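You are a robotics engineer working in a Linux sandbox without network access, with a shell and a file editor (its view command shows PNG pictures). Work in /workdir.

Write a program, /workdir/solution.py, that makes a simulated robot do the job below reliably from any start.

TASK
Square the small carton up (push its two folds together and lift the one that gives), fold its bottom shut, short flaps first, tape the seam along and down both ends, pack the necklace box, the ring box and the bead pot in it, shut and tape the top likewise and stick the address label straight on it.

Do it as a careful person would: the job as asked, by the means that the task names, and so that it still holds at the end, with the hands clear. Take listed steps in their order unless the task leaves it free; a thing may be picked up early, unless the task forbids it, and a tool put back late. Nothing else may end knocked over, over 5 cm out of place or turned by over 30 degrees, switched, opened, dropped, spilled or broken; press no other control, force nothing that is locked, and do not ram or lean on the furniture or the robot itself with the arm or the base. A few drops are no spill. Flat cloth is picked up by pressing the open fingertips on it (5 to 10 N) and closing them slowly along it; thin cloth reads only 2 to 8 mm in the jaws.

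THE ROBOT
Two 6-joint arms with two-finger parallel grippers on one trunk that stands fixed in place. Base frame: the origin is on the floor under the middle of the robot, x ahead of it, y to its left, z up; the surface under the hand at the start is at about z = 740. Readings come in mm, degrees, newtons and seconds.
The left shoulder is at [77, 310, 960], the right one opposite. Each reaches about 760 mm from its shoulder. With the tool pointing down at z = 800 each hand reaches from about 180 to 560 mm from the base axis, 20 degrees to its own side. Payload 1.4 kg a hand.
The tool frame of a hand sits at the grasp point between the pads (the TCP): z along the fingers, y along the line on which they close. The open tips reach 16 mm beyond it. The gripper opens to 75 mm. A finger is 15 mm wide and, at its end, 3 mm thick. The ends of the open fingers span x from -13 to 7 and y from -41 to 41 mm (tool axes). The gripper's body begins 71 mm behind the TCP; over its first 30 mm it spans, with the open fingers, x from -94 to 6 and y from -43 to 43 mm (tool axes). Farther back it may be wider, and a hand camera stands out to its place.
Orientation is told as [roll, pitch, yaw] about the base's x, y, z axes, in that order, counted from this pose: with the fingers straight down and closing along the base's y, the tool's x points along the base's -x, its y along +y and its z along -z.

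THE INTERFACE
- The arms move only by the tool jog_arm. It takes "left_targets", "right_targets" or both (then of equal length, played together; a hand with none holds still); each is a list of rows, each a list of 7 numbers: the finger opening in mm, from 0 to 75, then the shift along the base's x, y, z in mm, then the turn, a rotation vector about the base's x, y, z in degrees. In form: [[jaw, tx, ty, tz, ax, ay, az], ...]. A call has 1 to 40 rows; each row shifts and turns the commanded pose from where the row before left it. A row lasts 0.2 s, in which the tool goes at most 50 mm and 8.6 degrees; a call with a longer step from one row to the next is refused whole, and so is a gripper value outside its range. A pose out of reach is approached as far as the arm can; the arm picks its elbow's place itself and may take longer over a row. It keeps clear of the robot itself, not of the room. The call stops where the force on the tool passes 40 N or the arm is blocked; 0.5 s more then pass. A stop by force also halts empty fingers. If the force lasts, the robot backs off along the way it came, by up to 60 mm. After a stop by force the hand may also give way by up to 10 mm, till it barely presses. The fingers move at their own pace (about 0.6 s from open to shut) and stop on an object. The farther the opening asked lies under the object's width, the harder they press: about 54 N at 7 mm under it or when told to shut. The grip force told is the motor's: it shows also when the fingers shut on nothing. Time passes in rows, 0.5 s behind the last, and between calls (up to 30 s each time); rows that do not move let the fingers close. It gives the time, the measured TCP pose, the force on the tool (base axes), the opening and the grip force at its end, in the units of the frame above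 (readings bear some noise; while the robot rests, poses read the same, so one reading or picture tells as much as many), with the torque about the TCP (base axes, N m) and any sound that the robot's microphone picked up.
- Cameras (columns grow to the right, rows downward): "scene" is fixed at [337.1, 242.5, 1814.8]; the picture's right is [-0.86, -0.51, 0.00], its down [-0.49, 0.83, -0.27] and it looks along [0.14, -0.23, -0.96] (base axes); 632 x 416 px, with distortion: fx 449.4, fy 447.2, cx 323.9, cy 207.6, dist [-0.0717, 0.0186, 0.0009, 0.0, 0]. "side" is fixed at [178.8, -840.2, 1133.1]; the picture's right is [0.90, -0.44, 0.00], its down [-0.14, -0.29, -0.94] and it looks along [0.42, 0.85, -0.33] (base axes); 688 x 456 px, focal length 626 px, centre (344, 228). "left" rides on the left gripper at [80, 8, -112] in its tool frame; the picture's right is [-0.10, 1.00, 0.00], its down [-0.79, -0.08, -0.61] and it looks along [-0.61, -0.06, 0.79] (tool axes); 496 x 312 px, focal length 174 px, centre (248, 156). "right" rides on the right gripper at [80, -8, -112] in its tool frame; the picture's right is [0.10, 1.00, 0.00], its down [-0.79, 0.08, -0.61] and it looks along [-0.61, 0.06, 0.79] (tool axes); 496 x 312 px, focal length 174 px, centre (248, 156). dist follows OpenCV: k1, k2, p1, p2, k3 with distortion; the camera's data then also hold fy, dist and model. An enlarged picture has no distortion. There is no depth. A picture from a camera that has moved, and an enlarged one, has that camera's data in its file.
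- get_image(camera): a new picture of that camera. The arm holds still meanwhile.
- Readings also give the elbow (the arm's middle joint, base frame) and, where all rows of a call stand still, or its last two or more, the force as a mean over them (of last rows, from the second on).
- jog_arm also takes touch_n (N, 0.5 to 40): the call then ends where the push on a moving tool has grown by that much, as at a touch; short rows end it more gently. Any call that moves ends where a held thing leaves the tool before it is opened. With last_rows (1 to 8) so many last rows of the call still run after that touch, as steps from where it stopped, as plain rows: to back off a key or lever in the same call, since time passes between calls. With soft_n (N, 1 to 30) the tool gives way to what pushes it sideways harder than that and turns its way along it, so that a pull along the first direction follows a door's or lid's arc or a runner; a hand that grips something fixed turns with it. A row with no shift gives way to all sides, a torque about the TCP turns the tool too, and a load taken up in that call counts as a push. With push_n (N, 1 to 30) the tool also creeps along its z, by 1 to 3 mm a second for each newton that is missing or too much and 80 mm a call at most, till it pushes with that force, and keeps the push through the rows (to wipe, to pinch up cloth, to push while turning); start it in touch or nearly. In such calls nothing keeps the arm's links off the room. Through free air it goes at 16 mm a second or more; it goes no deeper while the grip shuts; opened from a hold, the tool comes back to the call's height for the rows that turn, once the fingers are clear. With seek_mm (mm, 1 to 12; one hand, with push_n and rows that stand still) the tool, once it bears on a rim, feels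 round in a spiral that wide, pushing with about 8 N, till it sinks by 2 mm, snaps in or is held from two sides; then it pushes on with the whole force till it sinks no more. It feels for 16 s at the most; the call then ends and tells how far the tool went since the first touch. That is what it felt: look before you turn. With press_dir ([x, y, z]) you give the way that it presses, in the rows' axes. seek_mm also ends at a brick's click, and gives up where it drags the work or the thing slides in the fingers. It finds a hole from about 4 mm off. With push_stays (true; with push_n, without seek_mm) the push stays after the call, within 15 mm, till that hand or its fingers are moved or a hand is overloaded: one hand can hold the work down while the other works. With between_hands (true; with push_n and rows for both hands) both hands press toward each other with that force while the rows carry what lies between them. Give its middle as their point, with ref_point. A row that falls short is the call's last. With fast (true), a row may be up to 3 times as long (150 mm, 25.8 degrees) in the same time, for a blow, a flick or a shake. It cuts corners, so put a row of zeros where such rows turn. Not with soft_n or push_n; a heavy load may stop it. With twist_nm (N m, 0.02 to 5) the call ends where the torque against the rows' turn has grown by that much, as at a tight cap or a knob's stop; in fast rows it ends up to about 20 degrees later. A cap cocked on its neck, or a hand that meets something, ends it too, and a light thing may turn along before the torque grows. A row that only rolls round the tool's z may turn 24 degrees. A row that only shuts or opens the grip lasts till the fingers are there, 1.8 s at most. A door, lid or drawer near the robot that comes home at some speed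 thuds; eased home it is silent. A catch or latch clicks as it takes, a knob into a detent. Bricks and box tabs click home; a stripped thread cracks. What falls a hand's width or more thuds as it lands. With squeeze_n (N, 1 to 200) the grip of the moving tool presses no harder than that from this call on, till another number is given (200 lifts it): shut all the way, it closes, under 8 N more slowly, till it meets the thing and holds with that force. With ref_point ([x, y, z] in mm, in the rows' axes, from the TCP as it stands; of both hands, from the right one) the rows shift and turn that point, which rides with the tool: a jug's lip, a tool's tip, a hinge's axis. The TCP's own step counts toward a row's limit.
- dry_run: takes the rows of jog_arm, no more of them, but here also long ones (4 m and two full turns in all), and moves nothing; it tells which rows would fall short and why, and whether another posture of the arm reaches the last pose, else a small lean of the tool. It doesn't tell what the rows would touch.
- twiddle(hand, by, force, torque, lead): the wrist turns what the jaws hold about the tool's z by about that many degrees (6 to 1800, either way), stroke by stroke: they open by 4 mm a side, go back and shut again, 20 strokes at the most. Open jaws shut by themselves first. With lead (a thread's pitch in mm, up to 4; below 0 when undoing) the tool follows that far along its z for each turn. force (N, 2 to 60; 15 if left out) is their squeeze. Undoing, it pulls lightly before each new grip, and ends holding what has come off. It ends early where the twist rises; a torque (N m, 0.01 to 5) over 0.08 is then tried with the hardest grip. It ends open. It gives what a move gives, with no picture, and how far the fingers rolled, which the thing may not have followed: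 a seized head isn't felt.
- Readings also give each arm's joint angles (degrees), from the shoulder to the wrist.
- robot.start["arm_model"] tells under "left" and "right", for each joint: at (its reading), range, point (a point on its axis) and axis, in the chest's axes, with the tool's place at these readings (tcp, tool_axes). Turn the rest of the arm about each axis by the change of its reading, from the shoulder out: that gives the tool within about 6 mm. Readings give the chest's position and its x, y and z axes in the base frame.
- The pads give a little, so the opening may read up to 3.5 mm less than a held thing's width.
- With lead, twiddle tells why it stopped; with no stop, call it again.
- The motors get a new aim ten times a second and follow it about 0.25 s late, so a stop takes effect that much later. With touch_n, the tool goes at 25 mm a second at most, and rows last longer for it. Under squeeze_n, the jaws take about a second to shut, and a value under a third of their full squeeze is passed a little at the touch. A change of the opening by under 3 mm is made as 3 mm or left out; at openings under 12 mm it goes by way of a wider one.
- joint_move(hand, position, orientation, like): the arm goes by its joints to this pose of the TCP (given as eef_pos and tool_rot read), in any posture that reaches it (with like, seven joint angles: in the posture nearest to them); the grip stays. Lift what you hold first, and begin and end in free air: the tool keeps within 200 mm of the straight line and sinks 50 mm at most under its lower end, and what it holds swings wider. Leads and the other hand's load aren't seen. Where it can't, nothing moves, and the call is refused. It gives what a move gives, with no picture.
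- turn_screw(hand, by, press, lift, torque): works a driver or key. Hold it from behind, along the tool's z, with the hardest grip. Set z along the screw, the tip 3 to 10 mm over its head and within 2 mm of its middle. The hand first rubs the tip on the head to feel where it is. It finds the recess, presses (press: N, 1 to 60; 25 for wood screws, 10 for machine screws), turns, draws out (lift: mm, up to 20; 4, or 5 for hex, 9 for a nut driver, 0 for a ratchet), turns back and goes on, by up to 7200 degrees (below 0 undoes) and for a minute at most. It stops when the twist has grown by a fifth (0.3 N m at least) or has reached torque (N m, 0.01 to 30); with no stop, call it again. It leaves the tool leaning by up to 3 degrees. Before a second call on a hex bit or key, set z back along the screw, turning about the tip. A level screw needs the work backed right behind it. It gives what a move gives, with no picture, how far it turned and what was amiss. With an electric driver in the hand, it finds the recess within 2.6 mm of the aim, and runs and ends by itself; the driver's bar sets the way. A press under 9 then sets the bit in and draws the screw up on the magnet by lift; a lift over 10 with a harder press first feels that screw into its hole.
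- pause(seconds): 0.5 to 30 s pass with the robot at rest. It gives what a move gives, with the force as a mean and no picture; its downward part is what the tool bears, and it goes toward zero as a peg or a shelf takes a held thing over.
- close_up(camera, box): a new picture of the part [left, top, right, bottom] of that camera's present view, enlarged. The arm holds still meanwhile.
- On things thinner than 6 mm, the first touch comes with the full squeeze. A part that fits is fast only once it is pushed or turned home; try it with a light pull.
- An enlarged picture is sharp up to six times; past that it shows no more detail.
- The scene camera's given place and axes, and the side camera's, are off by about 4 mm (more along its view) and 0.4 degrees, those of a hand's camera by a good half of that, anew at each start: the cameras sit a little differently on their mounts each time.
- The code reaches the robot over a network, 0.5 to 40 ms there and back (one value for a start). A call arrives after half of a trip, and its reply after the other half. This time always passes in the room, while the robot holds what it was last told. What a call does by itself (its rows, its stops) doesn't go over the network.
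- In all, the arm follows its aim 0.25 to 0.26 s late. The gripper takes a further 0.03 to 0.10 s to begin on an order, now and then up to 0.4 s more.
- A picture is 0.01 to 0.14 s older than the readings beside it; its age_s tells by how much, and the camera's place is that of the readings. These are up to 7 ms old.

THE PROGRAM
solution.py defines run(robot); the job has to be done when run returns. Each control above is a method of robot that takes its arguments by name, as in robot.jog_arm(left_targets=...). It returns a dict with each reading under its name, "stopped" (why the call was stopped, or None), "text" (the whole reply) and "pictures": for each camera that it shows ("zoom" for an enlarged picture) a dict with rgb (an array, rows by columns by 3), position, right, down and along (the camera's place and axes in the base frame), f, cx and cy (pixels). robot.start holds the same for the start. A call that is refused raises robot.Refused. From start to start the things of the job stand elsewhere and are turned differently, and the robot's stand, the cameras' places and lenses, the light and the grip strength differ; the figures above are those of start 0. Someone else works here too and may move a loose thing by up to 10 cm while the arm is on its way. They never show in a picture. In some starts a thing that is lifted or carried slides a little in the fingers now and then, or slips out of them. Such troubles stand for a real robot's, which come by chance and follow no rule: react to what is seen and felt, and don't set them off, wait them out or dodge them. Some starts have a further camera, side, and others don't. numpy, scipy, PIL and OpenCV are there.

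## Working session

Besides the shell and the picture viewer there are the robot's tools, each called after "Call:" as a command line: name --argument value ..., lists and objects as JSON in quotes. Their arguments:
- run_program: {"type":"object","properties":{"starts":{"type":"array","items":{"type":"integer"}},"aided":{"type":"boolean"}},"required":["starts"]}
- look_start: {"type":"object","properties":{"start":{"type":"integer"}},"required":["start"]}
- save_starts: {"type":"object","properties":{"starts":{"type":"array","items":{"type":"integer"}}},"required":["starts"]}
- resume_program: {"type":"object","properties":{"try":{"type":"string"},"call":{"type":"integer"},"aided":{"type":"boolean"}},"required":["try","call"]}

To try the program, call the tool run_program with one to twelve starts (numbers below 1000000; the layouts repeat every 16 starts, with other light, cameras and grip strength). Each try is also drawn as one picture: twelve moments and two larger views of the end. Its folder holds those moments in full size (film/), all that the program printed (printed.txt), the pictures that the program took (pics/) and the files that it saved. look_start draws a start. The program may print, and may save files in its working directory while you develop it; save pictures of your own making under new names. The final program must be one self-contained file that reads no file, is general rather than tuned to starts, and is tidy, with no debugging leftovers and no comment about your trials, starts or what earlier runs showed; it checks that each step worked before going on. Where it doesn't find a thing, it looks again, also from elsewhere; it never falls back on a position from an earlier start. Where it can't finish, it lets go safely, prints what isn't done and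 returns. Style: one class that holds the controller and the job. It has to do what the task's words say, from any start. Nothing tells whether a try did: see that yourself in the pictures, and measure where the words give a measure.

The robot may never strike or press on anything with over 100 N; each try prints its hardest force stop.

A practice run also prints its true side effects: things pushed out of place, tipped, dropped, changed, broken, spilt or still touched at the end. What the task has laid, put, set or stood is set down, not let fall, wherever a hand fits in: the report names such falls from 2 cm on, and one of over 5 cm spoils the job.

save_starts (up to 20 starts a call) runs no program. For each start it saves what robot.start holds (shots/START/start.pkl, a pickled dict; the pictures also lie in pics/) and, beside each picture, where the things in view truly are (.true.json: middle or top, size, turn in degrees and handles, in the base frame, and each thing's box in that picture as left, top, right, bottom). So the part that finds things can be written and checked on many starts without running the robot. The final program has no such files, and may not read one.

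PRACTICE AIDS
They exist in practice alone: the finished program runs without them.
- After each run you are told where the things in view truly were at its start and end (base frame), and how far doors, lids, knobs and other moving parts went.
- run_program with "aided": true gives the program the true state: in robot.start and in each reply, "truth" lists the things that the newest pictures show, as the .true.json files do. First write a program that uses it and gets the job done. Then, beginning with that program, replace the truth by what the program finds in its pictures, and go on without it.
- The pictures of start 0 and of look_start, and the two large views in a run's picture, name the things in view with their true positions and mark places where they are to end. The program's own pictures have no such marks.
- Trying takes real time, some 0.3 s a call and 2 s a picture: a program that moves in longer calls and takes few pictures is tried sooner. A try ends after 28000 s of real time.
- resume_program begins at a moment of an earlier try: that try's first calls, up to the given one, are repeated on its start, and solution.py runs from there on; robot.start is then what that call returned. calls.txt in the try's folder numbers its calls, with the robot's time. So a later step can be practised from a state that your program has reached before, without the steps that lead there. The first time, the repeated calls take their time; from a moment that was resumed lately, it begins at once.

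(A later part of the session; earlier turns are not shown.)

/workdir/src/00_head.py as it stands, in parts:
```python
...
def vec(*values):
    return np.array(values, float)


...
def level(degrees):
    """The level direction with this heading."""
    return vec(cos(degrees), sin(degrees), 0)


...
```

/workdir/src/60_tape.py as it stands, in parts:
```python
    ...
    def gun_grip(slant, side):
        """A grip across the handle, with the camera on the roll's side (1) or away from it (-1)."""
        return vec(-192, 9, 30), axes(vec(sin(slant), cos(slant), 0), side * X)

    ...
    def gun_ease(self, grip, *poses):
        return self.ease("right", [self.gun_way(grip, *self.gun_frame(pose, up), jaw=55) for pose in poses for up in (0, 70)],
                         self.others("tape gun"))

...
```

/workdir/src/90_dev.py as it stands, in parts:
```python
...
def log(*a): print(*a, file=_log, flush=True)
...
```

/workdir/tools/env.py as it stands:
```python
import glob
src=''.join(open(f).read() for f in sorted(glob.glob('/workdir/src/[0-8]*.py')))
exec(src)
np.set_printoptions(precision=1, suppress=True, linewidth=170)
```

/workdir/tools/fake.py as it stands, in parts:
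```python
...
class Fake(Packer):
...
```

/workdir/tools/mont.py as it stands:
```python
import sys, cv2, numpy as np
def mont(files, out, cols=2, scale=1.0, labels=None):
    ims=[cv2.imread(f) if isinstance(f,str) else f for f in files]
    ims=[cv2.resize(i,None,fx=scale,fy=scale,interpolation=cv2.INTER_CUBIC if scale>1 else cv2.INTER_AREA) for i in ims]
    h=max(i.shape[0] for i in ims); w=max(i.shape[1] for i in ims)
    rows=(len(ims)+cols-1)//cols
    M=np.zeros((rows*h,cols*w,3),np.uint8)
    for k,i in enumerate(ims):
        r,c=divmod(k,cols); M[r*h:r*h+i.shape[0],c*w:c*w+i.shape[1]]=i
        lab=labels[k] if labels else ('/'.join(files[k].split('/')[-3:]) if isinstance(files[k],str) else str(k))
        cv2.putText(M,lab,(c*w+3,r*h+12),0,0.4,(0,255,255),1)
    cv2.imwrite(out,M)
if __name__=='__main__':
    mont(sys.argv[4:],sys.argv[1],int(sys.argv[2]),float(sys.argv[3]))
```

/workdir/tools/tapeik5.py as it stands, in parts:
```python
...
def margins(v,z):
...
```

```bash
cd /workdir; cat dev/t2.py; echo -----; cat dev/t3.py; cat pics.sh last.sh; cat tools/fake.py
```

```text
def park_gun(c,g,centre=(549,-513),yaw=40):
    o,G=gun_rest({'centre':[*centre,769],'yaw':yaw}); w=lambda h,jaw=0,W=4.7:gun_way(g,o+Z*h,G,W=W,jaw=jaw)
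    c.move(right=c.swing('right',w(120))); c.move(right=w(15),speed=100); c.move(right=w(0,0,2),speed=25,rest=1); c.move(right=w(0,55,0),rest=3); c.move(right=w(90,55,0))
def flip(c,o,ex,goal,yaw1):
    yaw0=heading(ex); H=(105,73.5,70)
    def place(s):
        yaw=yaw0+(yaw1-yaw0)*min(s,1); return o+(goal-o)*min(s,1),vec(cos(yaw),sin(yaw),0)
    def ways(k,a,up,gap,F,gapR=None):
        p,ex=place(k+a/90); f=np.cross(Z,ex); p=vec(p[0],p[1],740+H[k]*cos(a)+H[k+1]*sin(a)+up)
        z=cos(63)*(turn(-ex,48+a)@f)+sin(63)*ex; RR=turn(ex,50)@turn(f,30)@np.column_stack([-f,-ex,-Z])
        return touch(p-ex*(103.5+gap),axes(z,-ex),56,ex*F,at=vec(-7,0,16)),touch(p+ex*(103.5+(gap if gapR is None else gapR)),RR,0,-ex*F,at=vec(0,3,16))
    L,R=ways(0,0,110,40,0); c.move(c.swing('left',L),c.swing('right',R))
    for k in (0,1):
        c.move(*zip(ways(k,0,0,30,0),ways(k,0,0,8,0)),speed=120); c.move(*ways(k,0,0,0,7),speed=30,rest=1); c.show('held'); c.peek('side',goal,400); log(c.ang()[:60])
        c.move(*ways(k,0,14,0,7),speed=50)
        for aa in ((15,30,45),(60,75,90)):
            c.move(*zip(*[ways(k,a,14,0,7) for a in aa]),speed=80,spin=30); c.peek('side',goal+Z*30,400); log(aa[-1],c.ang()[:60]); c.show()
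        c.move(*ways(k,90,-3,0,7),speed=30,rest=1); c.move(*zip(ways(k,90,0,0,0),ways(k,90,0,30,0)),speed=60); c.peek('side',goal,400); log('set',c.ang())
    c.move(*ways(1,90,140,60,0),speed=150)
def flip(c,o,ex,goal,yaw1):
    yaw0=heading(ex)
    def ways(s,a,up,gap,F):
        yaw=yaw0+(yaw1-yaw0)*s; p=o+(goal-o)*s; ex=vec(cos(yaw),sin(yaw),0); f=np.cross(Z,ex); p=vec(p[0],p[1],740+110*cos(a)+73.5*sin(a)+up)
        lean=np.interp(yaw,[-72,-55,-45],[48,36,28]); tilt=np.interp(yaw,[-72,-50],[42,56])
        z=cos(63)*(turn(-ex,48+a)@f)+sin(63)*ex; RR=turn(ex,tilt)@turn(f,lean)@np.column_stack([-f,-ex,-Z])
        return touch(p-ex*(103.5+gap),axes(z,-ex),56,ex*F,at=vec(-7,0,16)),touch(p+ex*(103.5+gap),RR,0,-ex*F,at=vec(0,3,16))
    L,R=ways(0,0,90,30,0); c.move(c.swing('left',L),c.swing('right',R))
    c.move(*zip(ways(0,0,0,20,0),ways(0,0,0,8,0)),speed=120); c.move(*ways(0,0,0,0,4),speed=30,rest=1); c.show('held'); c.peek('side',goal,400); log(c.ang()[:60])
    c.move(*zip(*[ways(s,0,2,0,4) for s in (.25,.5,.75,1)]),speed=60,rest=1); c.move(*ways(1,0,0,6,0),speed=60); c.move(*ways(1,0,0,0,8),speed=40,rest=1);  c.show('held'); c.peek('side',goal,400); log(c.ang()[:60])
    c.move(*ways(1,0,14,0,8),speed=50)
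    for aa in ((15,30,45),(60,75,90)):
        c.move(*zip(*[ways(1,a,14,0,8) for a in aa]),speed=80,spin=30); c.peek('side',goal+Z*30,400); log(aa[-1],c.ang()[:60]); c.show()
    c.move(*ways(1,90,-3,0,8),speed=30,rest=1); c.move(*zip(ways(1,90,0,0,0),ways(1,90,0,30,0)),speed=60); c.peek('side',goal,400); log('set',c.ang())
    c.move(*ways(1,90,140,50,0),speed=150)
def stand(c,o,ex,goal,yaw1,h1=122.5):
    yaw0=heading(ex)
    def way(a,centre,jaw,back=0):
        yaw=yaw0+(yaw1-yaw0)*min(a,90)/90; ex=vec(cos(yaw),sin(yaw),0); f=np.cross(Z,ex); T=turn(-ex,a)
        return touch(centre+T@(-f*(102+back)+Z*(72+back*.1)-ex*20),turn(-ex,a+15*(1-a/90))@axes(cos(60)*f+sin(60)*ex,f),jaw,at=vec(0,0,12))
    c0=vec(*o[:2],740+73); c1=vec(*goal,740+h1)
    c.move(c.swing('left',way(0,c0+Z*90,50,50)),c.swing('right',touch(vec(330,-380,980),turn(Y,-20)@DOWN)))
    c.move([way(0,c0,50,45),way(0,c0,50)],speed=100,rest=1)
    c.move(way(0,c0,0),rest=4); c.show('shut',['left'])
    def at(a):
        p=c0+(c1-c0)*a/90; p[2]=740+73*cos(a)+h1*sin(a)+np.interp(a,[0,20,90],[10,25,20]); return way(a,p,0)
    c.move([at(a) for a in range(0,91,15)],speed=120); c.peek('side',c0+Z*50,400); log('air',c.ang()[:60])
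    c.move(way(90,c1,0)._replace(force=-2*Z),speed=30,rest=2); c.peek('side',c0+Z*50,400); log('down',c.ang()); c.show('',['left'])
    c.move(way(90,c1,50),rest=2); c.move(c.shifted('left',Z*70))
def roll(c,p,ex,lift,goal,yaw1,h1,lean,F=5):
    """p: the axle's middle"""
    yaw0=heading(ex)
    def ways(s,h,gap,F):
        yaw=yaw0+(yaw1-yaw0)*s; q=p+(vec(*goal,0)-p)*s; ex=vec(cos(yaw),sin(yaw),0); f=np.cross(Z,ex); q[2]=740+h
        RL=axes(vec(cos(-62),sin(-62),0)*cos(42)-Z*sin(42),-Z); RR=turn(ex,55)@turn(f,min(lean,-yaw-15))@np.column_stack([-f,-ex,-Z])
        return touch(q-ex*(103.5+gap),RL,0,ex*F,at=vec(-7,0,16)),touch(q+ex*(103.5+gap),RR,0,-ex*F,at=vec(0,3,16))
    h0=p[2]-740
    if np.linalg.norm(c.tip('left')-p)>200:
        L,R=ways(0,h0+70,15,0); c.move(c.swing('left',L),c.swing('right',R))
    c.move(*zip(ways(0,h0,20,0),ways(0,h0,8,0)),speed=120); c.move(*ways(0,h0,0,F),speed=30,rest=1); c.show('held'); c.peek('side',p,400); log(c.ang()[:60])
    c.move(*ways(.3,(h0+lift)/2,0,F),speed=40); c.peek('side',p,400); log('half',c.ang()[:60])
    c.move(*ways(1,lift,0,F),speed=40,rest=4); c.peek('side',p,400); log('up',c.ang()[:60])
    c.move(*ways(1,h1-3,0,F),speed=30,rest=1); c.move(*zip(ways(1,h1,0,0),ways(1,h1,20,0)),speed=60); c.peek('side',p,400); log('set',c.ang())
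    return ways
def chuck(p,yaw,gap,F,lean=40):
    ex=vec(cos(yaw),sin(yaw),0); f=np.cross(Z,ex); lean=min(lean,np.interp(yaw,[-70,-52,-30],[46,35,15])); hd=min(yaw,-58)
    RL=axes(vec(cos(hd),sin(hd),0)*cos(35)-Z*sin(35),-f); RR=turn(ex,np.interp(yaw,[-70,-50],[45,55]))@turn(f,lean)@np.column_stack([-f,-ex,-Z])
    return touch(p-ex*(103.5+gap),RL,0,ex*F,at=vec(0,3,16)),touch(p+ex*(103.5+gap),RR,0,-ex*F,at=vec(0,3,16))
def carry(c,p,yaw,q,yaw1,F=5,**kw):
    c.move(*zip(*[chuck(p+(q-p)*s,yaw+(yaw1-yaw)*s,0,F) for s in (.25,.5,.75,1)]),**{'speed':50,**kw})
def seize(c,p,yaw,F=5):
    c.move(*zip(chuck(p,yaw,18,0),chuck(p,yaw,8,0)),speed=120); c.move(*chuck(p,yaw,0,F),speed=30,rest=1)
def unhand(c,p,yaw): c.move(*zip(chuck(p,yaw,0,0),chuck(p,yaw,18,0)),speed=60)
def roll(c,p,yaw,lift,q,yaw1):
    seize(c,p,yaw); c.show('held'); c.peek('side',p,400); log(c.ang()[:60]); m=(p+q)/2; m[2]=740+lift
    carry(c,p,yaw,m,yaw,speed=40,rest=4); c.peek('side',p,400); log('up',c.ang()[:60]); c.show()
    carry(c,m,yaw,vec(*q[:2],m[2]-20),yaw1); c.move(*chuck(q-Z*3,yaw1,0,5),speed=30,rest=1); c.show(); unhand(c,q,yaw1); c.peek('side',p,400); log('set',c.ang()[:60])
def roll(c,o,yaw,F=8):
    f=vec(-sin(yaw),cos(yaw),0); at=lambda s,h:vec(*(o+f*s)[:2],740+h)
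    seize(c,at(-38,128),yaw,F); c.show('held')
    c.move(*zip(*[chuck(at(s,h),yaw,0,F) for s,h in ((-38,160),(-38,177),(-15,168),(10,152),(28,132),(40,110))]),speed=50,rest=1); c.show('down'); c.peek('side',o,400); log(c.ang()[:60])
    unhand(c,at(40,111),yaw); c.move(*chuck(at(40,190),yaw,25,0))
-----
def grasp_axes(x,tilt=0,lean=0):
    """camera side towards the level direction x; tilt>0: the hand leans away from the camera's side"""
    R=axes(-Z,x); return turn(R[:,0],lean)@turn(R[:,1],tilt)@R
def best_grip(hand,P,yaws,tilts=(0,-10,-20,-30,-40,10,20,30,40)):
    best=None
    for yaw in yaws:
        for t in tilts:
            R=grasp_axes(vec(cos(yaw),sin(yaw),0),t); s=min(joints_for(hand,touch(P+Z*h,R).p,R)[1] for h in (0,80)); sc=min(s,15)-abs(t)*.1
            if best is None or sc>best[0]: best=(sc,yaw,t,R)
    return best
def relay(c,name,spot,yaw1):
    c.pic('scene'); t=c.truth[name]; h=t['size'][2]; P=vec(*t['centre'][:2],740+max(6,h-22)); step={'necklace box':180,'ring box':90,'bead pot':15}[name]
    sc,yaw,tilt,R=best_grip('left',P,t['yaw']+np.arange(0,360,step)); log(name,P,sc,yaw,tilt)
    c.move(c.swing('left',touch(P+Z*110,R,75))); c.move(touch(P,R,75),speed=100,rest=1); c.move(touch(P,R,0),rest=5,squeeze_n=15); c.show('grip',['left'])
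    Q=vec(*spot,P[2]); sc,y2,_,R2=best_grip('left',Q,yaw1+np.arange(0,360,step),[tilt]); log(sc,y2)
    c.move(touch(P+Z*70,R)); c.move(c.swing('left',touch(Q+Z*70,R2))+[touch(Q+Z*8,R2)]); c.move(touch(Q-Z,R2),speed=30,rest=1); c.move(touch(Q,R2,75),rest=3); c.move(touch(Q+Z*110,R2,75))
    c.move(c.swing('left',touch(vec(330,330,930),turn(Y,-20)@DOWN,75)))
def put_in(c,name,o,ex,al,ff,tilt,lean,depth,sign,off):
    f=np.cross(Z,ex); c.pic('scene'); t=c.truth[name]; log(t['centre'],t['yaw']); h=t['size'][2]; w=t['size'][1]; P=vec(*t['centre'][:2],740+h-depth); step={'necklace box':180,'ring box':90,'bead pot':15}[name]
    yaw=-55+(t['yaw']+55+step/2)%step-step/2; R=grasp_axes(vec(cos(yaw),sin(yaw),0),tilt); high=vec(330,-20,P[2]+180); P=P-vec(cos(yaw),sin(yaw),0)*off
    c.move(right=c.swing('right',touch(high,R,75))); c.move(right=[touch(P+Z*70,R,75),touch(P,R,75)],speed=120,rest=1); c.move(right=touch(P,R,0),rest=5,squeeze_n=15); c.show('grip',['right'])
    Q=vec(*o[:2],P[2]+8)+ex*(al-sign*off)+f*ff; R2=grasp_axes(sign*ex,tilt,sign*lean); up=unit(Z+turn(ex,lean)@Z)
    c.move(right=[touch(P+Z*70,R),touch(high,R)]); c.move(right=c.swing('right',touch(Q+up*190,R2)))
    c.move(right=touch(Q+up*60,R2),speed=60); c.peek('side',o+Z*60,400); c.show('in',['right']); c.move(right=touch(Q+Z*2,R2),speed=40,rest=1); c.show('down',['right']); c.peek('scene',o+Z*60,400); log(c.ang())
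    c.move(right=touch(Q+Z*2,R2,w+14),rest=3); c.move(right=touch(Q+up*190,R2,w+14),speed=100); c.pic('right'); log(c.ang()); t=c.truth[name]; d=vec(*t['centre'])-o; log(name,d@ex,d@f,t['centre'][2],t['yaw'],t['tilt'])
    c.move(right=c.swing('right',touch(vec(330,-330,980),turn(Y,-20)@DOWN,75)))
def shorts(c,end,limit):
    PL,PR,ex,f=hinges(c,end); o=(PL+PR)/2
    def ways(a,r=58,F=0,up=0):
        out=[]
        for P,s,lean,tilt,off in ((PL,1,30,20,-14),(PR,-1,3,32,14)):
            R=axes(turn(ex,tilt)@(-Z*cos(lean)+s*ex*sin(lean)),-f); k=np.sign(R[:,1]@ex*-s)
            d=s*ex*sin(a)+Z*cos(a); n=s*ex*cos(a)-Z*sin(a)
            out.append(touch(P+d*r-n*3+f*off+Z*up,R,36,n*F,at=vec(0,18*k,16)))
        return out
    L,R=ways(-15,55,0,60); c.move(c.swing('left',L),c.swing('right',R)); c.move(*ways(-15,58),speed=100,rest=1)
    c.move(*zip(*[ways(a,58,F) for a,F in ((0,1),(10,3.5),(20,5.5),(30,6),(45,6),(60,6),(75,6),(90,6),(105,5),(limit-10,5),(limit,6))]),speed=40,rest=1); c.peek('scene',o,400); log(c.ang()); c.show()
    c.move(*zip(*[ways(a,55,0) for a in (120,100,80,60,40)]),speed=60); c.move(*ways(30,55,0,50)); c.peek('side',o,400); log('free',c.ang())
def retake(c):
    c.pic('right'); o,G=gun_rest(c.truth['red tape gun']); g=grip(15,1,-190); w=lambda h,jaw,W=0:gun_way(g,o+Z*h,G,W=W,jaw=jaw)
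    c.move(right=c.swing('right',w(80,55))); c.move(right=w(-3,55),speed=100); c.move(right=w(-3,0),rest=4,squeeze_n=200); c.show('grip',['right'])
    c.pic('right'); o,G=gun_rest(c.truth['red tape gun']); p,R=c.pose('right'); g=(G.T@(p-o),G.T@R); log('g',g[0],turn_vector(g[1]@grip(15,1,0)[1].T))
    c.move(right=gun_way(g,o+Z*120,G),speed=100); return g
def seam(c,g,o,ex):
    f=np.cross(Z,ex); t=Tape(c,g,o,ex); at,go=t.at,t.go
    R=axes(-Z*cos(38)+ex*sin(38),-ex); w=lambda al,h,jaw,F=0,H=0:touch(o+ex*al+Z*h,R,jaw,-Z*F+ex*H); A=10
    c.move(c.swing('left',w(A,70,75))); c.move([w(A,40,75),w(A,20,75,6),w(A,12,50,8),w(A,0,40,13)],speed=50,rest=2); c.show('held',['left'])
    c.move(right=c.shifted('right',Z*100)); go('high',c.swing('right',at(-55,88,0,60)._replace(p=at(-55,88,0,60).p+Z*110)),speed=200,cam=None)
    go('near',at(-55,88,0,40),speed=150,cam='side')
    go('touch',[at(-55,88,0,6),at(-55,88,0)],speed=25,cam=None)
    go('press',[at(-55,88,5)],w(A,0,40,13,3),speed=60,cam=None)
    go('5N',[at(-15,88,5,0,2)])
    def roller():
        p,R=c.pose('right'); G=R@g[1].T; d=p-G@g[0]-o; return d@ex,d@f,d[2]
    for s,F in ((-8,4),(-2,3),(4,2.5),(8,2.5),(12,2.5),(16,2.5),(20,2.5)):
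        c.move(w(A,0,40,13,F*.6),gun_way(g,o+ex*115.5+Z*s,gun_axes(ex,88),-ex*F+Z*2),speed=40,rest=1); log(s,np.array(roller()))
        if roller()[0]<105: break
    go('top',[at(24,88,7,0,2),at(48,88,8,0,2)],w(A,0,40,13,1))
    RL=axes(turn(Z,-30)@(-Z*cos(48)+ex*sin(48)),-Z); u=lambda h,F=0,H=0,out=0:touch(o+ex*10+f*(52+out)+Z*h,RL,0,-Z*F+ex*H)
    c.move([w(A,0,40),w(A,25,40),u(25,out=50)],speed=100)
    go('mid',[at(120,65,8,0,2),at(175,50,8,0,2)],cam='scene')
    c.move([u(25),u(5),u(0,11)],speed=40,rest=1)
    go('e',[at(175,36,6,0,1.5)],cam=None)
    for s in range(181,260,5):
        go(s,[gun_way(g,o+ex*(122.5-s)+Z*12,gun_axes(ex,36),-Z*(6 if roller()[0]>-92 else 4.5)-ex*1.5)],cam=None)
        if roller()[2]<4: break
    wall=lambda z,F,e=36,drag=1.5:gun_way(g,o-ex*115.5+Z*z,gun_axes(ex,e),ex*F-Z*drag)
    go('in',[wall(-16,1.5)],cam=None); go('push',[wall(-18,6.5)],cam=None); go('down',[wall(-55,6.5)],cam='side')
    for e in (45,55): go(e,[wall(-55,5,e)],cam=None)
    go('off',[wall(-55,0,55,0),at(297,55,0,30)],cam=None)
    c.move(c.slack('left')); c.move(c.shifted('left',Z*40+f*40)); c.move(c.swing('left',touch(vec(420,200,950),turn(Y,-20)@DOWN,50)))
    c.move(right=c.shifted('right',Z*130)); c.move(right=c.swing('right',gun_way(g,vec(600,-420,960),gun_axes(vec(.9,-.44,0),30))))
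#!/bin/bash
# pics.sh cols scale [grep pattern] [run]
cd /workdir; R=${4:-$(./last.sh)}; python3 tools/mont.py view/a.png $1 $2 $(ls $R/pics/*.png | grep -v /000_ | grep -E "${3:-.}")
#!/bin/bash
ls -d /workdir/runs/* | sort -V | tail -1
exec(open('/workdir/tools/env.py').read())
import pickle, json, time
class FakeRobot:
    def __init__(s,n):
        s.start=pickle.load(open(f'/workdir/shots/{n}/start.pkl','rb')); s.r={k:v for k,v in s.start.items() if k!='pictures'}; s.n=0; s.rows=0
    def jog_arm(s,left_targets=None,right_targets=None,**kw):
        s.n+=1
        for h,rows in (('left',left_targets),('right',right_targets)):
            if rows is None: continue
            assert 1<=len(rows)<=40
            p=np.array(s.r[h+'_eef_pos'],float); R=Rotation.from_euler('xyz',s.r[h+'_tool_rot'],degrees=True).as_matrix()
            for r in rows:
                assert norm(vec(*r[1:4]))<=50 and norm(vec(*r[4:]))<=8.6 and 0<=r[0]<=75,r
                p=p+r[1:4]; R=turn(r[4:])@R
            s.r[h+'_eef_pos']=p; s.r[h+'_tool_rot']=Rotation.from_matrix(R).as_euler('xyz',degrees=True); s.r[h+'_width']=max(rows[-1][0],getattr(s,'thick',0))
        s.rows+=len(left_targets or right_targets)
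        return dict(s.r,text='',stopped=None)
class Fake(Packer):
    def __init__(s,n):
        super().__init__(FakeRobot(n)); d=json.load(open(f'/workdir/shots/{n}/pics/000_scene.true.json')); s.T={t['name']:t for t in (d if isinstance(d,list) else d['things'])}
        for cam in ('side','left','right'):
            try: d=json.load(open(f'/workdir/shots/{n}/pics/000_{cam}.true.json'))
            except Exception: continue
            for t in (d if isinstance(d,list) else d['things']): s.T.setdefault(t['name'],t)
        s.top=np.array([[250,-800],[1000,-800],[1000,560],[250,560]],np.float32)
        P=lambda k:(*s.T[k]['centre'][:2],s.T[k]['yaw'])
        for k,name in (('red tape gun','tape gun'),('small carton','flat carton'),*[(g,g) for g in GOODS]):
            if k in s.T: s.know(name,P(k))
            elif name=='tape gun': s.know(name,(520,-520,5))
            elif name=='flat carton': s.know(name,{8:(475,-180,-90),11:(419,-271,-63)}[n])
            else: print('   missing',k)
        x,y,yaw=P('address label'); s.label=(x,y,yaw); s.know('feeder',(*(vec(x,y,0)-38*level(yaw-90))[:2],yaw)); s.gun_home=s.poses.get('tape gun'); s.least=99
    def trace(s,*a): pass
    def look(s,c): return None
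    def overview(s,*a): return None
    def locate(s,name,views,guess,*a,**k): return vec(*guess),0.05
    def measure_flat(s): pass
    def pick(s,hand,name,plan):
        s.robot.thick=GOODS[name][1]-1; r=super().pick(hand,name,plan); s.robot.thick=0; return r
    def move(s,left=None,right=None,**kw):
        for h,ws in (('left',left),('right',right)):
            for w in ([] if ws is None else [ws] if isinstance(ws,Way) else ws):
                q=s.joints(h,w); sl=leeway(h,q); s.least=min(s.least,sl)
                if sl<1.5: print(f'   IK',h,w.p,q,round(sl,1))
        return super().move(left,right,**kw)
class _U(pickle.Unpickler):
    def persistent_load(self, n): return globals()[n]
def restored(name,n=2):
    c=Fake(n); d,kw=_U(open(f'/workdir/ck/{name}.pkl','rb')).load(); c.__dict__.update(d); c.robot.r=dict(c.read); return c
```

```bash
cd /workdir; cut -c1-200 runs/087_start30/log.txt; ls runs/087_start30 runs/087_start30/pics; ls runs | tail -5
```

```text
#155 m07 seen [ 440.4 -105.9  -50.1    0.    -2.    88.6  100.6   43.9   37.6    0. ] | true [385.1 -80.2 861.2] -0.5 [ 0.  0. -1.] wall=88.9 bot(lrfb)=[86.9, 86.5, 40.8, 35.9] top=[1.4, -0.0, 0.3, 0.
CHECKPOINT placed30 087_start30 155
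gun [ 436.4 -617.6    4.2] (array([ 438.3, -619.4,  769. ]), np.float64(4.489781061673227)) {'name': 'red tape gun', 'centre': [448.0, -613.0, 769.0], 'size': [307.0, 125.0, 58.0], 'yaw': 5.0, 'tilt':
grip [-191.8    8.6   28.8] [-0.5  0.   0.1] 21.7 [ 433.8 -609.6   20.1] [ 436.4 -617.6    4.2]
(array([ 439.4, -610.4,  797. ]), np.float64(19.489781061673227)) {'name': 'red tape gun', 'centre': [449.0, -604.0, 797.0], 'size': [307.0, 125.0, 58.0], 'yaw': 20.0, 'tilt': 0, 'foot_top_z': [767.0,
CHECKPOINT gun30 087_start30 177
#180 near [155.8   2.1 -54.6] F [-1.2 -1.4  0.1] c=[390.0, -146.0, 861.0] yaw=-50.0 bot(lrfb)=[86.9, 86.5, 40.8, 35.9]
#182 6 [125.7   3.2 -54.2] F [-1.4 -1.5 -1.3] 
#183 0 [120.8   3.7 -52.3] F [-0.3 -0.2 -0.9] 
#185 press [114.2   2.  -53.5] F [-4.1 -0.4  0.1] c=[390.0, -147.0, 861.0] yaw=-50.0 bot(lrfb)=[90.0, 90.0, 90.3, 90.3]
   !#186 heard: rip
#186 up [114.1   6.7  -7.1] F [-3.5 -0.  -0.5] 
#187 -8 [115.    7.9   2.8] F [-2.3  0.2 -0.5] 
   !#188 heard: rip
#188 -2 [107.7  11.8  14.1] F [-1.7  0.4 -0.6] 
#189 4 [96.4  9.7 19.8] F [-1.6  0.   0. ] 
   !#190 heard: rip, rip
#191 top [49.6  2.1 16.4] F [-1.2 -0.  -9.9] c=[390.0, -147.0, 861.0] yaw=-50.0 bot(lrfb)=[90.0, 90.0, 90.3, 90.3]
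#194 beside [49.   2.1 16.3] F [-0.7 -0.4 -9.3] c=[390.0, -147.0, 861.0] yaw=-50.0 bot(lrfb)=[90.0, 90.0, 90.3, 90.3]
   !#195 heard: rip, rip, rip, rip, rip
#197 mid [-79.6   8.6  15.4] F [-0.7  0.2 -8.4] c=[390.0, -147.0, 861.0] yaw=-50.0 bot(lrfb)=[90.0, 90.0, 90.3, 90.3]
#198 -78 [-85.5   7.2  15.5] F [-1.2  0.9 -7.7] 
#199 -83 [-89.3   7.2  15.5] F [-1.5  0.2 -6.6] 
   !#200 heard: rip
#200 -88 [-94.5   7.6  15.7] F [-1.3  1.2 -6.5] 
#201 -93 [-98.1   6.8  15.9] F [-0.1  0.3 -6.5] 
#202 -98 [-105.6    8.    16. ] F [-1.  -0.4 -4.2] 
   !#203 the left forearm leant on something, up to 4 N
#203 -103 [-106.8    4.9   15.9] F [-2.7  2.1 -3.9] 
   !#204 the left forearm leant on something, up to 6 N
#204 -108 [-107.5    1.4   15.9] F [-3.7  2.6 -4.2] 
   !#205 the left forearm leant on something, up to 8 N
#205 -113 [-108.6   -2.8   16.1] F [-3.9  3.4 -4. ] 
   !#206 the left forearm leant on something, up to 9 N
#206 -118 [-108.8   -6.7   15.7] F [-5.9  3.2 -4.9] 
   !#207 the left forearm leant on something, up to 10 N
#207 -123 [-109.3   -9.4   15.9] F [-6.8  3.5 -4.7] 
   !#208 the left forearm leant on something, up to 10 N
#208 -128 [-109.8  -12.2   16.2] F [-7.6  3.8 -4.2] 
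   !#209 the left forearm leant on something, up to 11 N
#209 -133 [-110.4  -14.7   16.4] F [-8.7  3.  -3.8] 
   !#210 the left forearm leant on something, up to 12 N
#210 -138 [-111.1  -17.3   16.6] F [-8.3  2.1 -5.2] 
   !#211 the left forearm leant on something, up to 9 N
#211 in [-112.9    7.1   10.7] F [ 3.3  0.2 -6.1] 
#212 push [-106.7    5.5   13.2] F [ 6.5 -0.7 -6.9] 
#214 down [-108.2   14.7   10.4] F [  9.5   0.6 -14.9] c=[391.0, -146.0, 861.0] yaw=-50.0 bot(lrfb)=[90.0, 90.0, 90.3, 90.3]
   !#215 the left forearm leant on something, up to 9 N
   !#215 heard: snap
#215 cut [-113.3   24.8  -18.8] F [ 4.2 -0.9 -7. ] 
#217 off [-143.     3.8  -51.5] F [-0.8  1.3 -0.8] c=[391.0, -147.0, 861.0] yaw=-50.0 bot(lrfb)=[90.0, 90.0, 90.3, 90.3]
#227 m02 seen [ 442.3 -107.7  -50.1    0.    -0.6   90.    90.    90.    90.     0. ] | true [0. 0. 0.] 0 [0. 0. 0.] wall=89.3 bot(lrfb)=[90.0, 90.0, 90.3, 90.3] top=[1.3, -0.0, 0.6, 1.5]
CHECKPOINT taped30 087_start30 227
runs/087_start30:
calls.txt
film
film.png
gun_hand.pkl
gun_scene.pkl
log.txt
pics
printed.txt
solution.py
v155_m07.pkl
v227_m02.pkl

runs/087_start30/pics:
182_zoom.json
182_zoom.png
193_zoom.json
193_zoom.png
194_zoom.json
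194_zoom.png
196_right.json
196_right.png
210_right.json
210_right.png
216_right.json
216_right.png
220_zoom.json
220_zoom.png
225_zoom.json
225_zoom.png
231_zoom.json
231_zoom.png
235_zoom.json
235_zoom.png
238_zoom.json
238_zoom.png
256_zoom.json
256_zoom.png
259_zoom.json
259_zoom.png
270_zoom.json
270_zoom.png
083_start27
084_start30
085_start30
086_start30
087_start30
```

```bash
cd /workdir; cat > tools/tapeik6.py <<'E'
import sys; A=sys.argv; sys.argv=['x']; __name__='lib'; exec(open('/workdir/tools/tapeik5.py').read())
sc=np.array([20,20,5,5,20,8,8,20,10.,4]); xmin=float(A[1])
def both(v): return [margins(v,z) for z in (915,847)]
def cost(u):
    v=u*sc; v[9]=36; m=np.array([x for k in both(v) for x in k.values()]); return np.log(np.exp(-4*m).sum())/4+max(0,abs(v[4])-45)*.05+max(0,v[6]-46)*.1+max(0,xmin-v[0])*.05
v0=vec(445,-100,-38,41,-28,27,42,-10,20,36)
for _ in range(2): v0=minimize(cost,v0/sc,method='Nelder-Mead',options=dict(maxfev=450,initial_simplex=v0/sc+np.vstack([np.zeros(10),np.eye(10)]))).x*sc
v0[9]=36; print(v0); [print({k:round(float(v),2) for k,v in m.items()}) for m in both(v0)]
E
(time python3 tools/tapeik6.py 420) 2>&1 | tail -7 & python3 tools/tapeik6.py 450; wait
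```

```text
[ 450.  -105.2  -36.5   41.2  -28.5   28.8   43.7  -19.7   33.3   36. ]
{'R': 1.38, 'Hs': 1.72, 'Hlag': 1.36, 'Hgap': 2.88, 'Hcl': 1.49, 'Ss': 2.58, 'Slag': 2.05, 'Scl': 1.63, 'Sgap': 2.3, 'Sarm': 1.69, 'feed': 1.69}
{'R': 1.09, 'Hs': 2.77, 'Hlag': 1.23, 'Hgap': 3.23, 'Hcl': 1.49, 'Ss': 3.24, 'Slag': 1.83, 'Scl': 1.63, 'Sgap': 2.71, 'Sarm': 2.14, 'feed': 1.69}
[420.  -93.4 -35.2  42.1 -28.9  28.3  45.4 -22.2  36.9  36. ]
{'R': 1.64, 'Hs': 2.68, 'Hlag': 1.54, 'Hgap': 3.11, 'Hcl': 1.68, 'Ss': 3.52, 'Slag': 2.23, 'Scl': 1.63, 'Sgap': 2.83, 'Sarm': 1.92, 'feed': 2.17}
{'R': 1.23, 'Hs': 3.56, 'Hlag': 1.44, 'Hgap': 3.41, 'Hcl': 1.68, 'Ss': 4.1, 'Slag': 2.04, 'Scl': 1.63, 'Sgap': 3.25, 'Sarm': 2.35, 'feed': 2.17}

real	0m31.899s
user	0m31.450s
sys	0m0.100s
```

```bash
cd /workdir; python3 tools/mont.py view/a.png 3 0.7 runs/087_start30/pics/{193_zoom,210_right,220_zoom,225_zoom,235_zoom,238_zoom}.png
```

```text
(no output)
```

View /workdir/view/a.png

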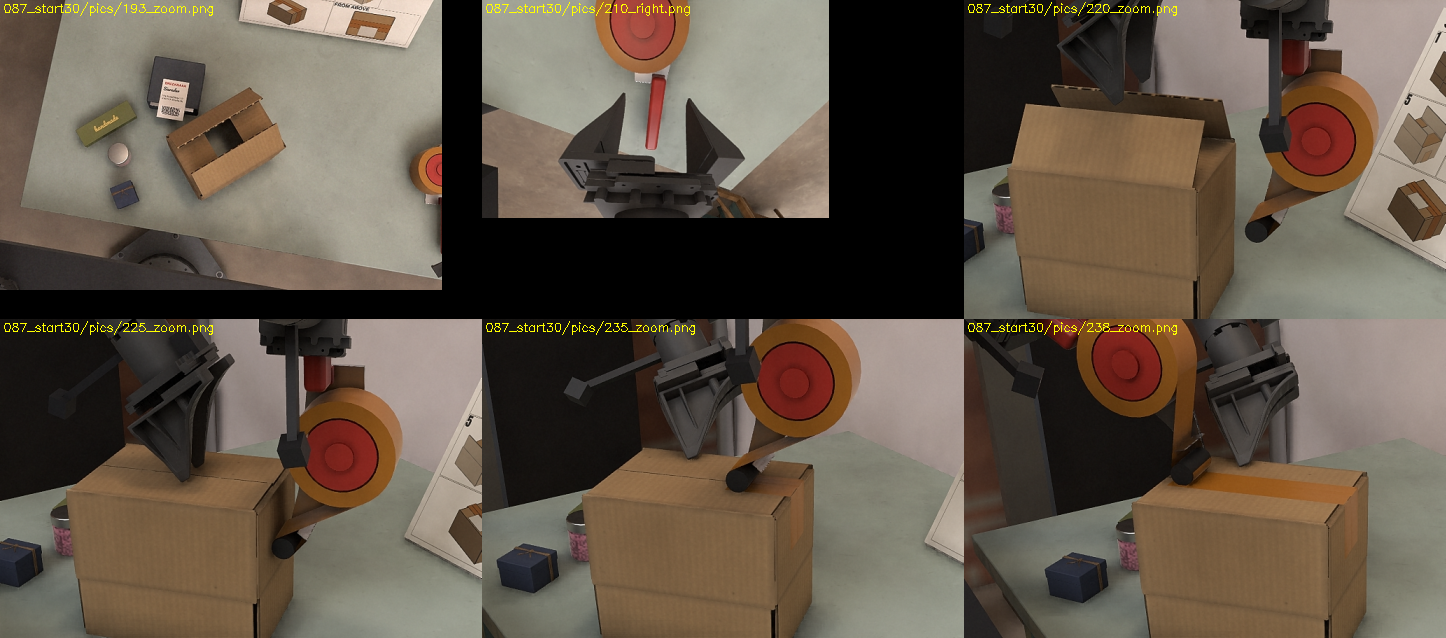

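```bash
cd /workdir; cat > tools/tapeik7.py <<'E'
import sys; A=sys.argv; sys.argv=['x']; __name__='lib'; exec(open('/workdir/tools/tapeik5.py').read())
for sl in (15,25,30,35):
  for z in (915,847): print(sl,z,{k:round(float(v),2) for k,v in margins(vec(435,-100,-36,41.5,-28.5,28.5,44.5,-21,sl,36),z).items()})
for n in range(16):
    c=Fake(n); p=c.poses['tape gun']; out=[]
    for sl in (15,25,35):
        g=c.gun_grip(sl,1); out.append([round(c.gun_ease(g,vec(*(p[:2]+50*(level(p[2]+d)-level(p[2]))[:2]),p[2]+d))) for d in (0,10,20,30,45)])
    print(n,p,out)
E
python3 tools/tapeik7.py
```

```text
15 915 {'R': 3.23, 'Hs': 2.2, 'Hlag': 1.46, 'Hgap': 2.66, 'Hcl': 1.55, 'Ss': 3.04, 'Slag': 2.14, 'Scl': 1.62, 'Sgap': 3.39, 'Sarm': 2.8, 'feed': 1.89}
15 847 {'R': 0.13, 'Hs': 3.15, 'Hlag': 1.35, 'Hgap': 2.97, 'Hcl': 1.55, 'Ss': 3.65, 'Slag': 1.94, 'Scl': 1.62, 'Sgap': 3.73, 'Sarm': 2.89, 'feed': 1.89}
25 915 {'R': 2.81, 'Hs': 2.2, 'Hlag': 1.46, 'Hgap': 2.82, 'Hcl': 1.55, 'Ss': 3.04, 'Slag': 2.14, 'Scl': 1.62, 'Sgap': 3.05, 'Sarm': 2.62, 'feed': 1.89}
25 847 {'R': 0.51, 'Hs': 3.15, 'Hlag': 1.35, 'Hgap': 3.14, 'Hcl': 1.55, 'Ss': 3.65, 'Slag': 1.94, 'Scl': 1.62, 'Sgap': 3.39, 'Sarm': 2.91, 'feed': 1.89}
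30 915 {'R': 2.23, 'Hs': 2.2, 'Hlag': 1.46, 'Hgap': 2.91, 'Hcl': 1.55, 'Ss': 3.04, 'Slag': 2.14, 'Scl': 1.62, 'Sgap': 2.82, 'Sarm': 2.21, 'feed': 1.89}
30 847 {'R': 0.86, 'Hs': 3.15, 'Hlag': 1.35, 'Hgap': 3.21, 'Hcl': 1.55, 'Ss': 3.65, 'Slag': 1.94, 'Scl': 1.62, 'Sgap': 3.2, 'Sarm': 2.65, 'feed': 1.89}
35 915 {'R': 1.55, 'Hs': 2.2, 'Hlag': 1.46, 'Hgap': 2.96, 'Hcl': 1.55, 'Ss': 3.04, 'Slag': 2.14, 'Scl': 1.62, 'Sgap': 2.54, 'Sarm': 1.82, 'feed': 1.89}
35 847 {'R': 1.17, 'Hs': 3.15, 'Hlag': 1.35, 'Hgap': 3.28, 'Hcl': 1.55, 'Ss': 3.65, 'Slag': 1.94, 'Scl': 1.62, 'Sgap': 2.98, 'Sarm': 2.31, 'feed': 1.89}
0 [ 520. -520.    5.] [[-20, -9, 2, 12, 19], [-20, -8, 3, 14, 19], [-20, -8, 4, 16, 19]]
1 [ 520. -520.    5.] [[-20, -9, 2, 12, 19], [-20, -8, 3, 14, 19], [-20, -8, 4, 16, 19]]
2 [ 520. -520.    5.] [[-20, -9, 2, 12, 19], [-20, -8, 3, 14, 19], [-20, -8, 4, 16, 19]]
3 [ 520. -520.    5.] [[-20, -9, 2, 12, 19], [-20, -8, 3, 14, 19], [-20, -8, 4, 16, 19]]
4 [ 499. -513.    5.] [[-19, -8, 3, 13, 23], [-18, -7, 5, 16, 24], [-19, -7, 6, 18, 23]]
5 [ 520. -520.    5.] [[-20, -9, 2, 12, 19], [-20, -8, 3, 14, 19], [-20, -8, 4, 16, 19]]
6 [ 520. -520.    5.] [[-20, -9, 2, 12, 19], [-20, -8, 3, 14, 19], [-20, -8, 4, 16, 19]]
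7 [ 520. -520.    5.] [[-20, -9, 2, 12, 19], [-20, -8, 3, 14, 19], [-20, -8, 4, 16, 19]]
8 [ 520. -520.    5.] [[-20, -9, 2, 12, 19], [-20, -8, 3, 14, 19], [-20, -8, 4, 16, 19]]
9 [ 448. -613.    5.] [[-4, 6, 17, 20, 12], [-3, 8, 19, 20, 9], [-3, 10, 22, 20, 4]]
10 [ 520. -520.    5.] [[-20, -9, 2, 12, 19], [-20, -8, 3, 14, 19], [-20, -8, 4, 16, 19]]
11 [ 499. -563.    5.] [[-14, -3, 8, 18, 14], [-13, -2, 10, 21, 13], [-13, -1, 11, 23, 12]]
12 [ 520. -520.    5.] [[-20, -9, 2, 12, 19], [-20, -8, 3, 14, 19], [-20, -8, 4, 16, 19]]
13 [ 520. -520.    5.] [[-20, -9, 2, 12, 19], [-20, -8, 3, 14, 19], [-20, -8, 4, 16, 19]]
14 [ 520. -520.    5.] [[-20, -9, 2, 12, 19], [-20, -8, 3, 14, 19], [-20, -8, 4, 16, 19]]
15 [ 499. -463.    5.] [[-25, -14, -3, 8, 23], [-24, -13, -1, 10, 26], [-25, -13, -1, 12, 30]]
```

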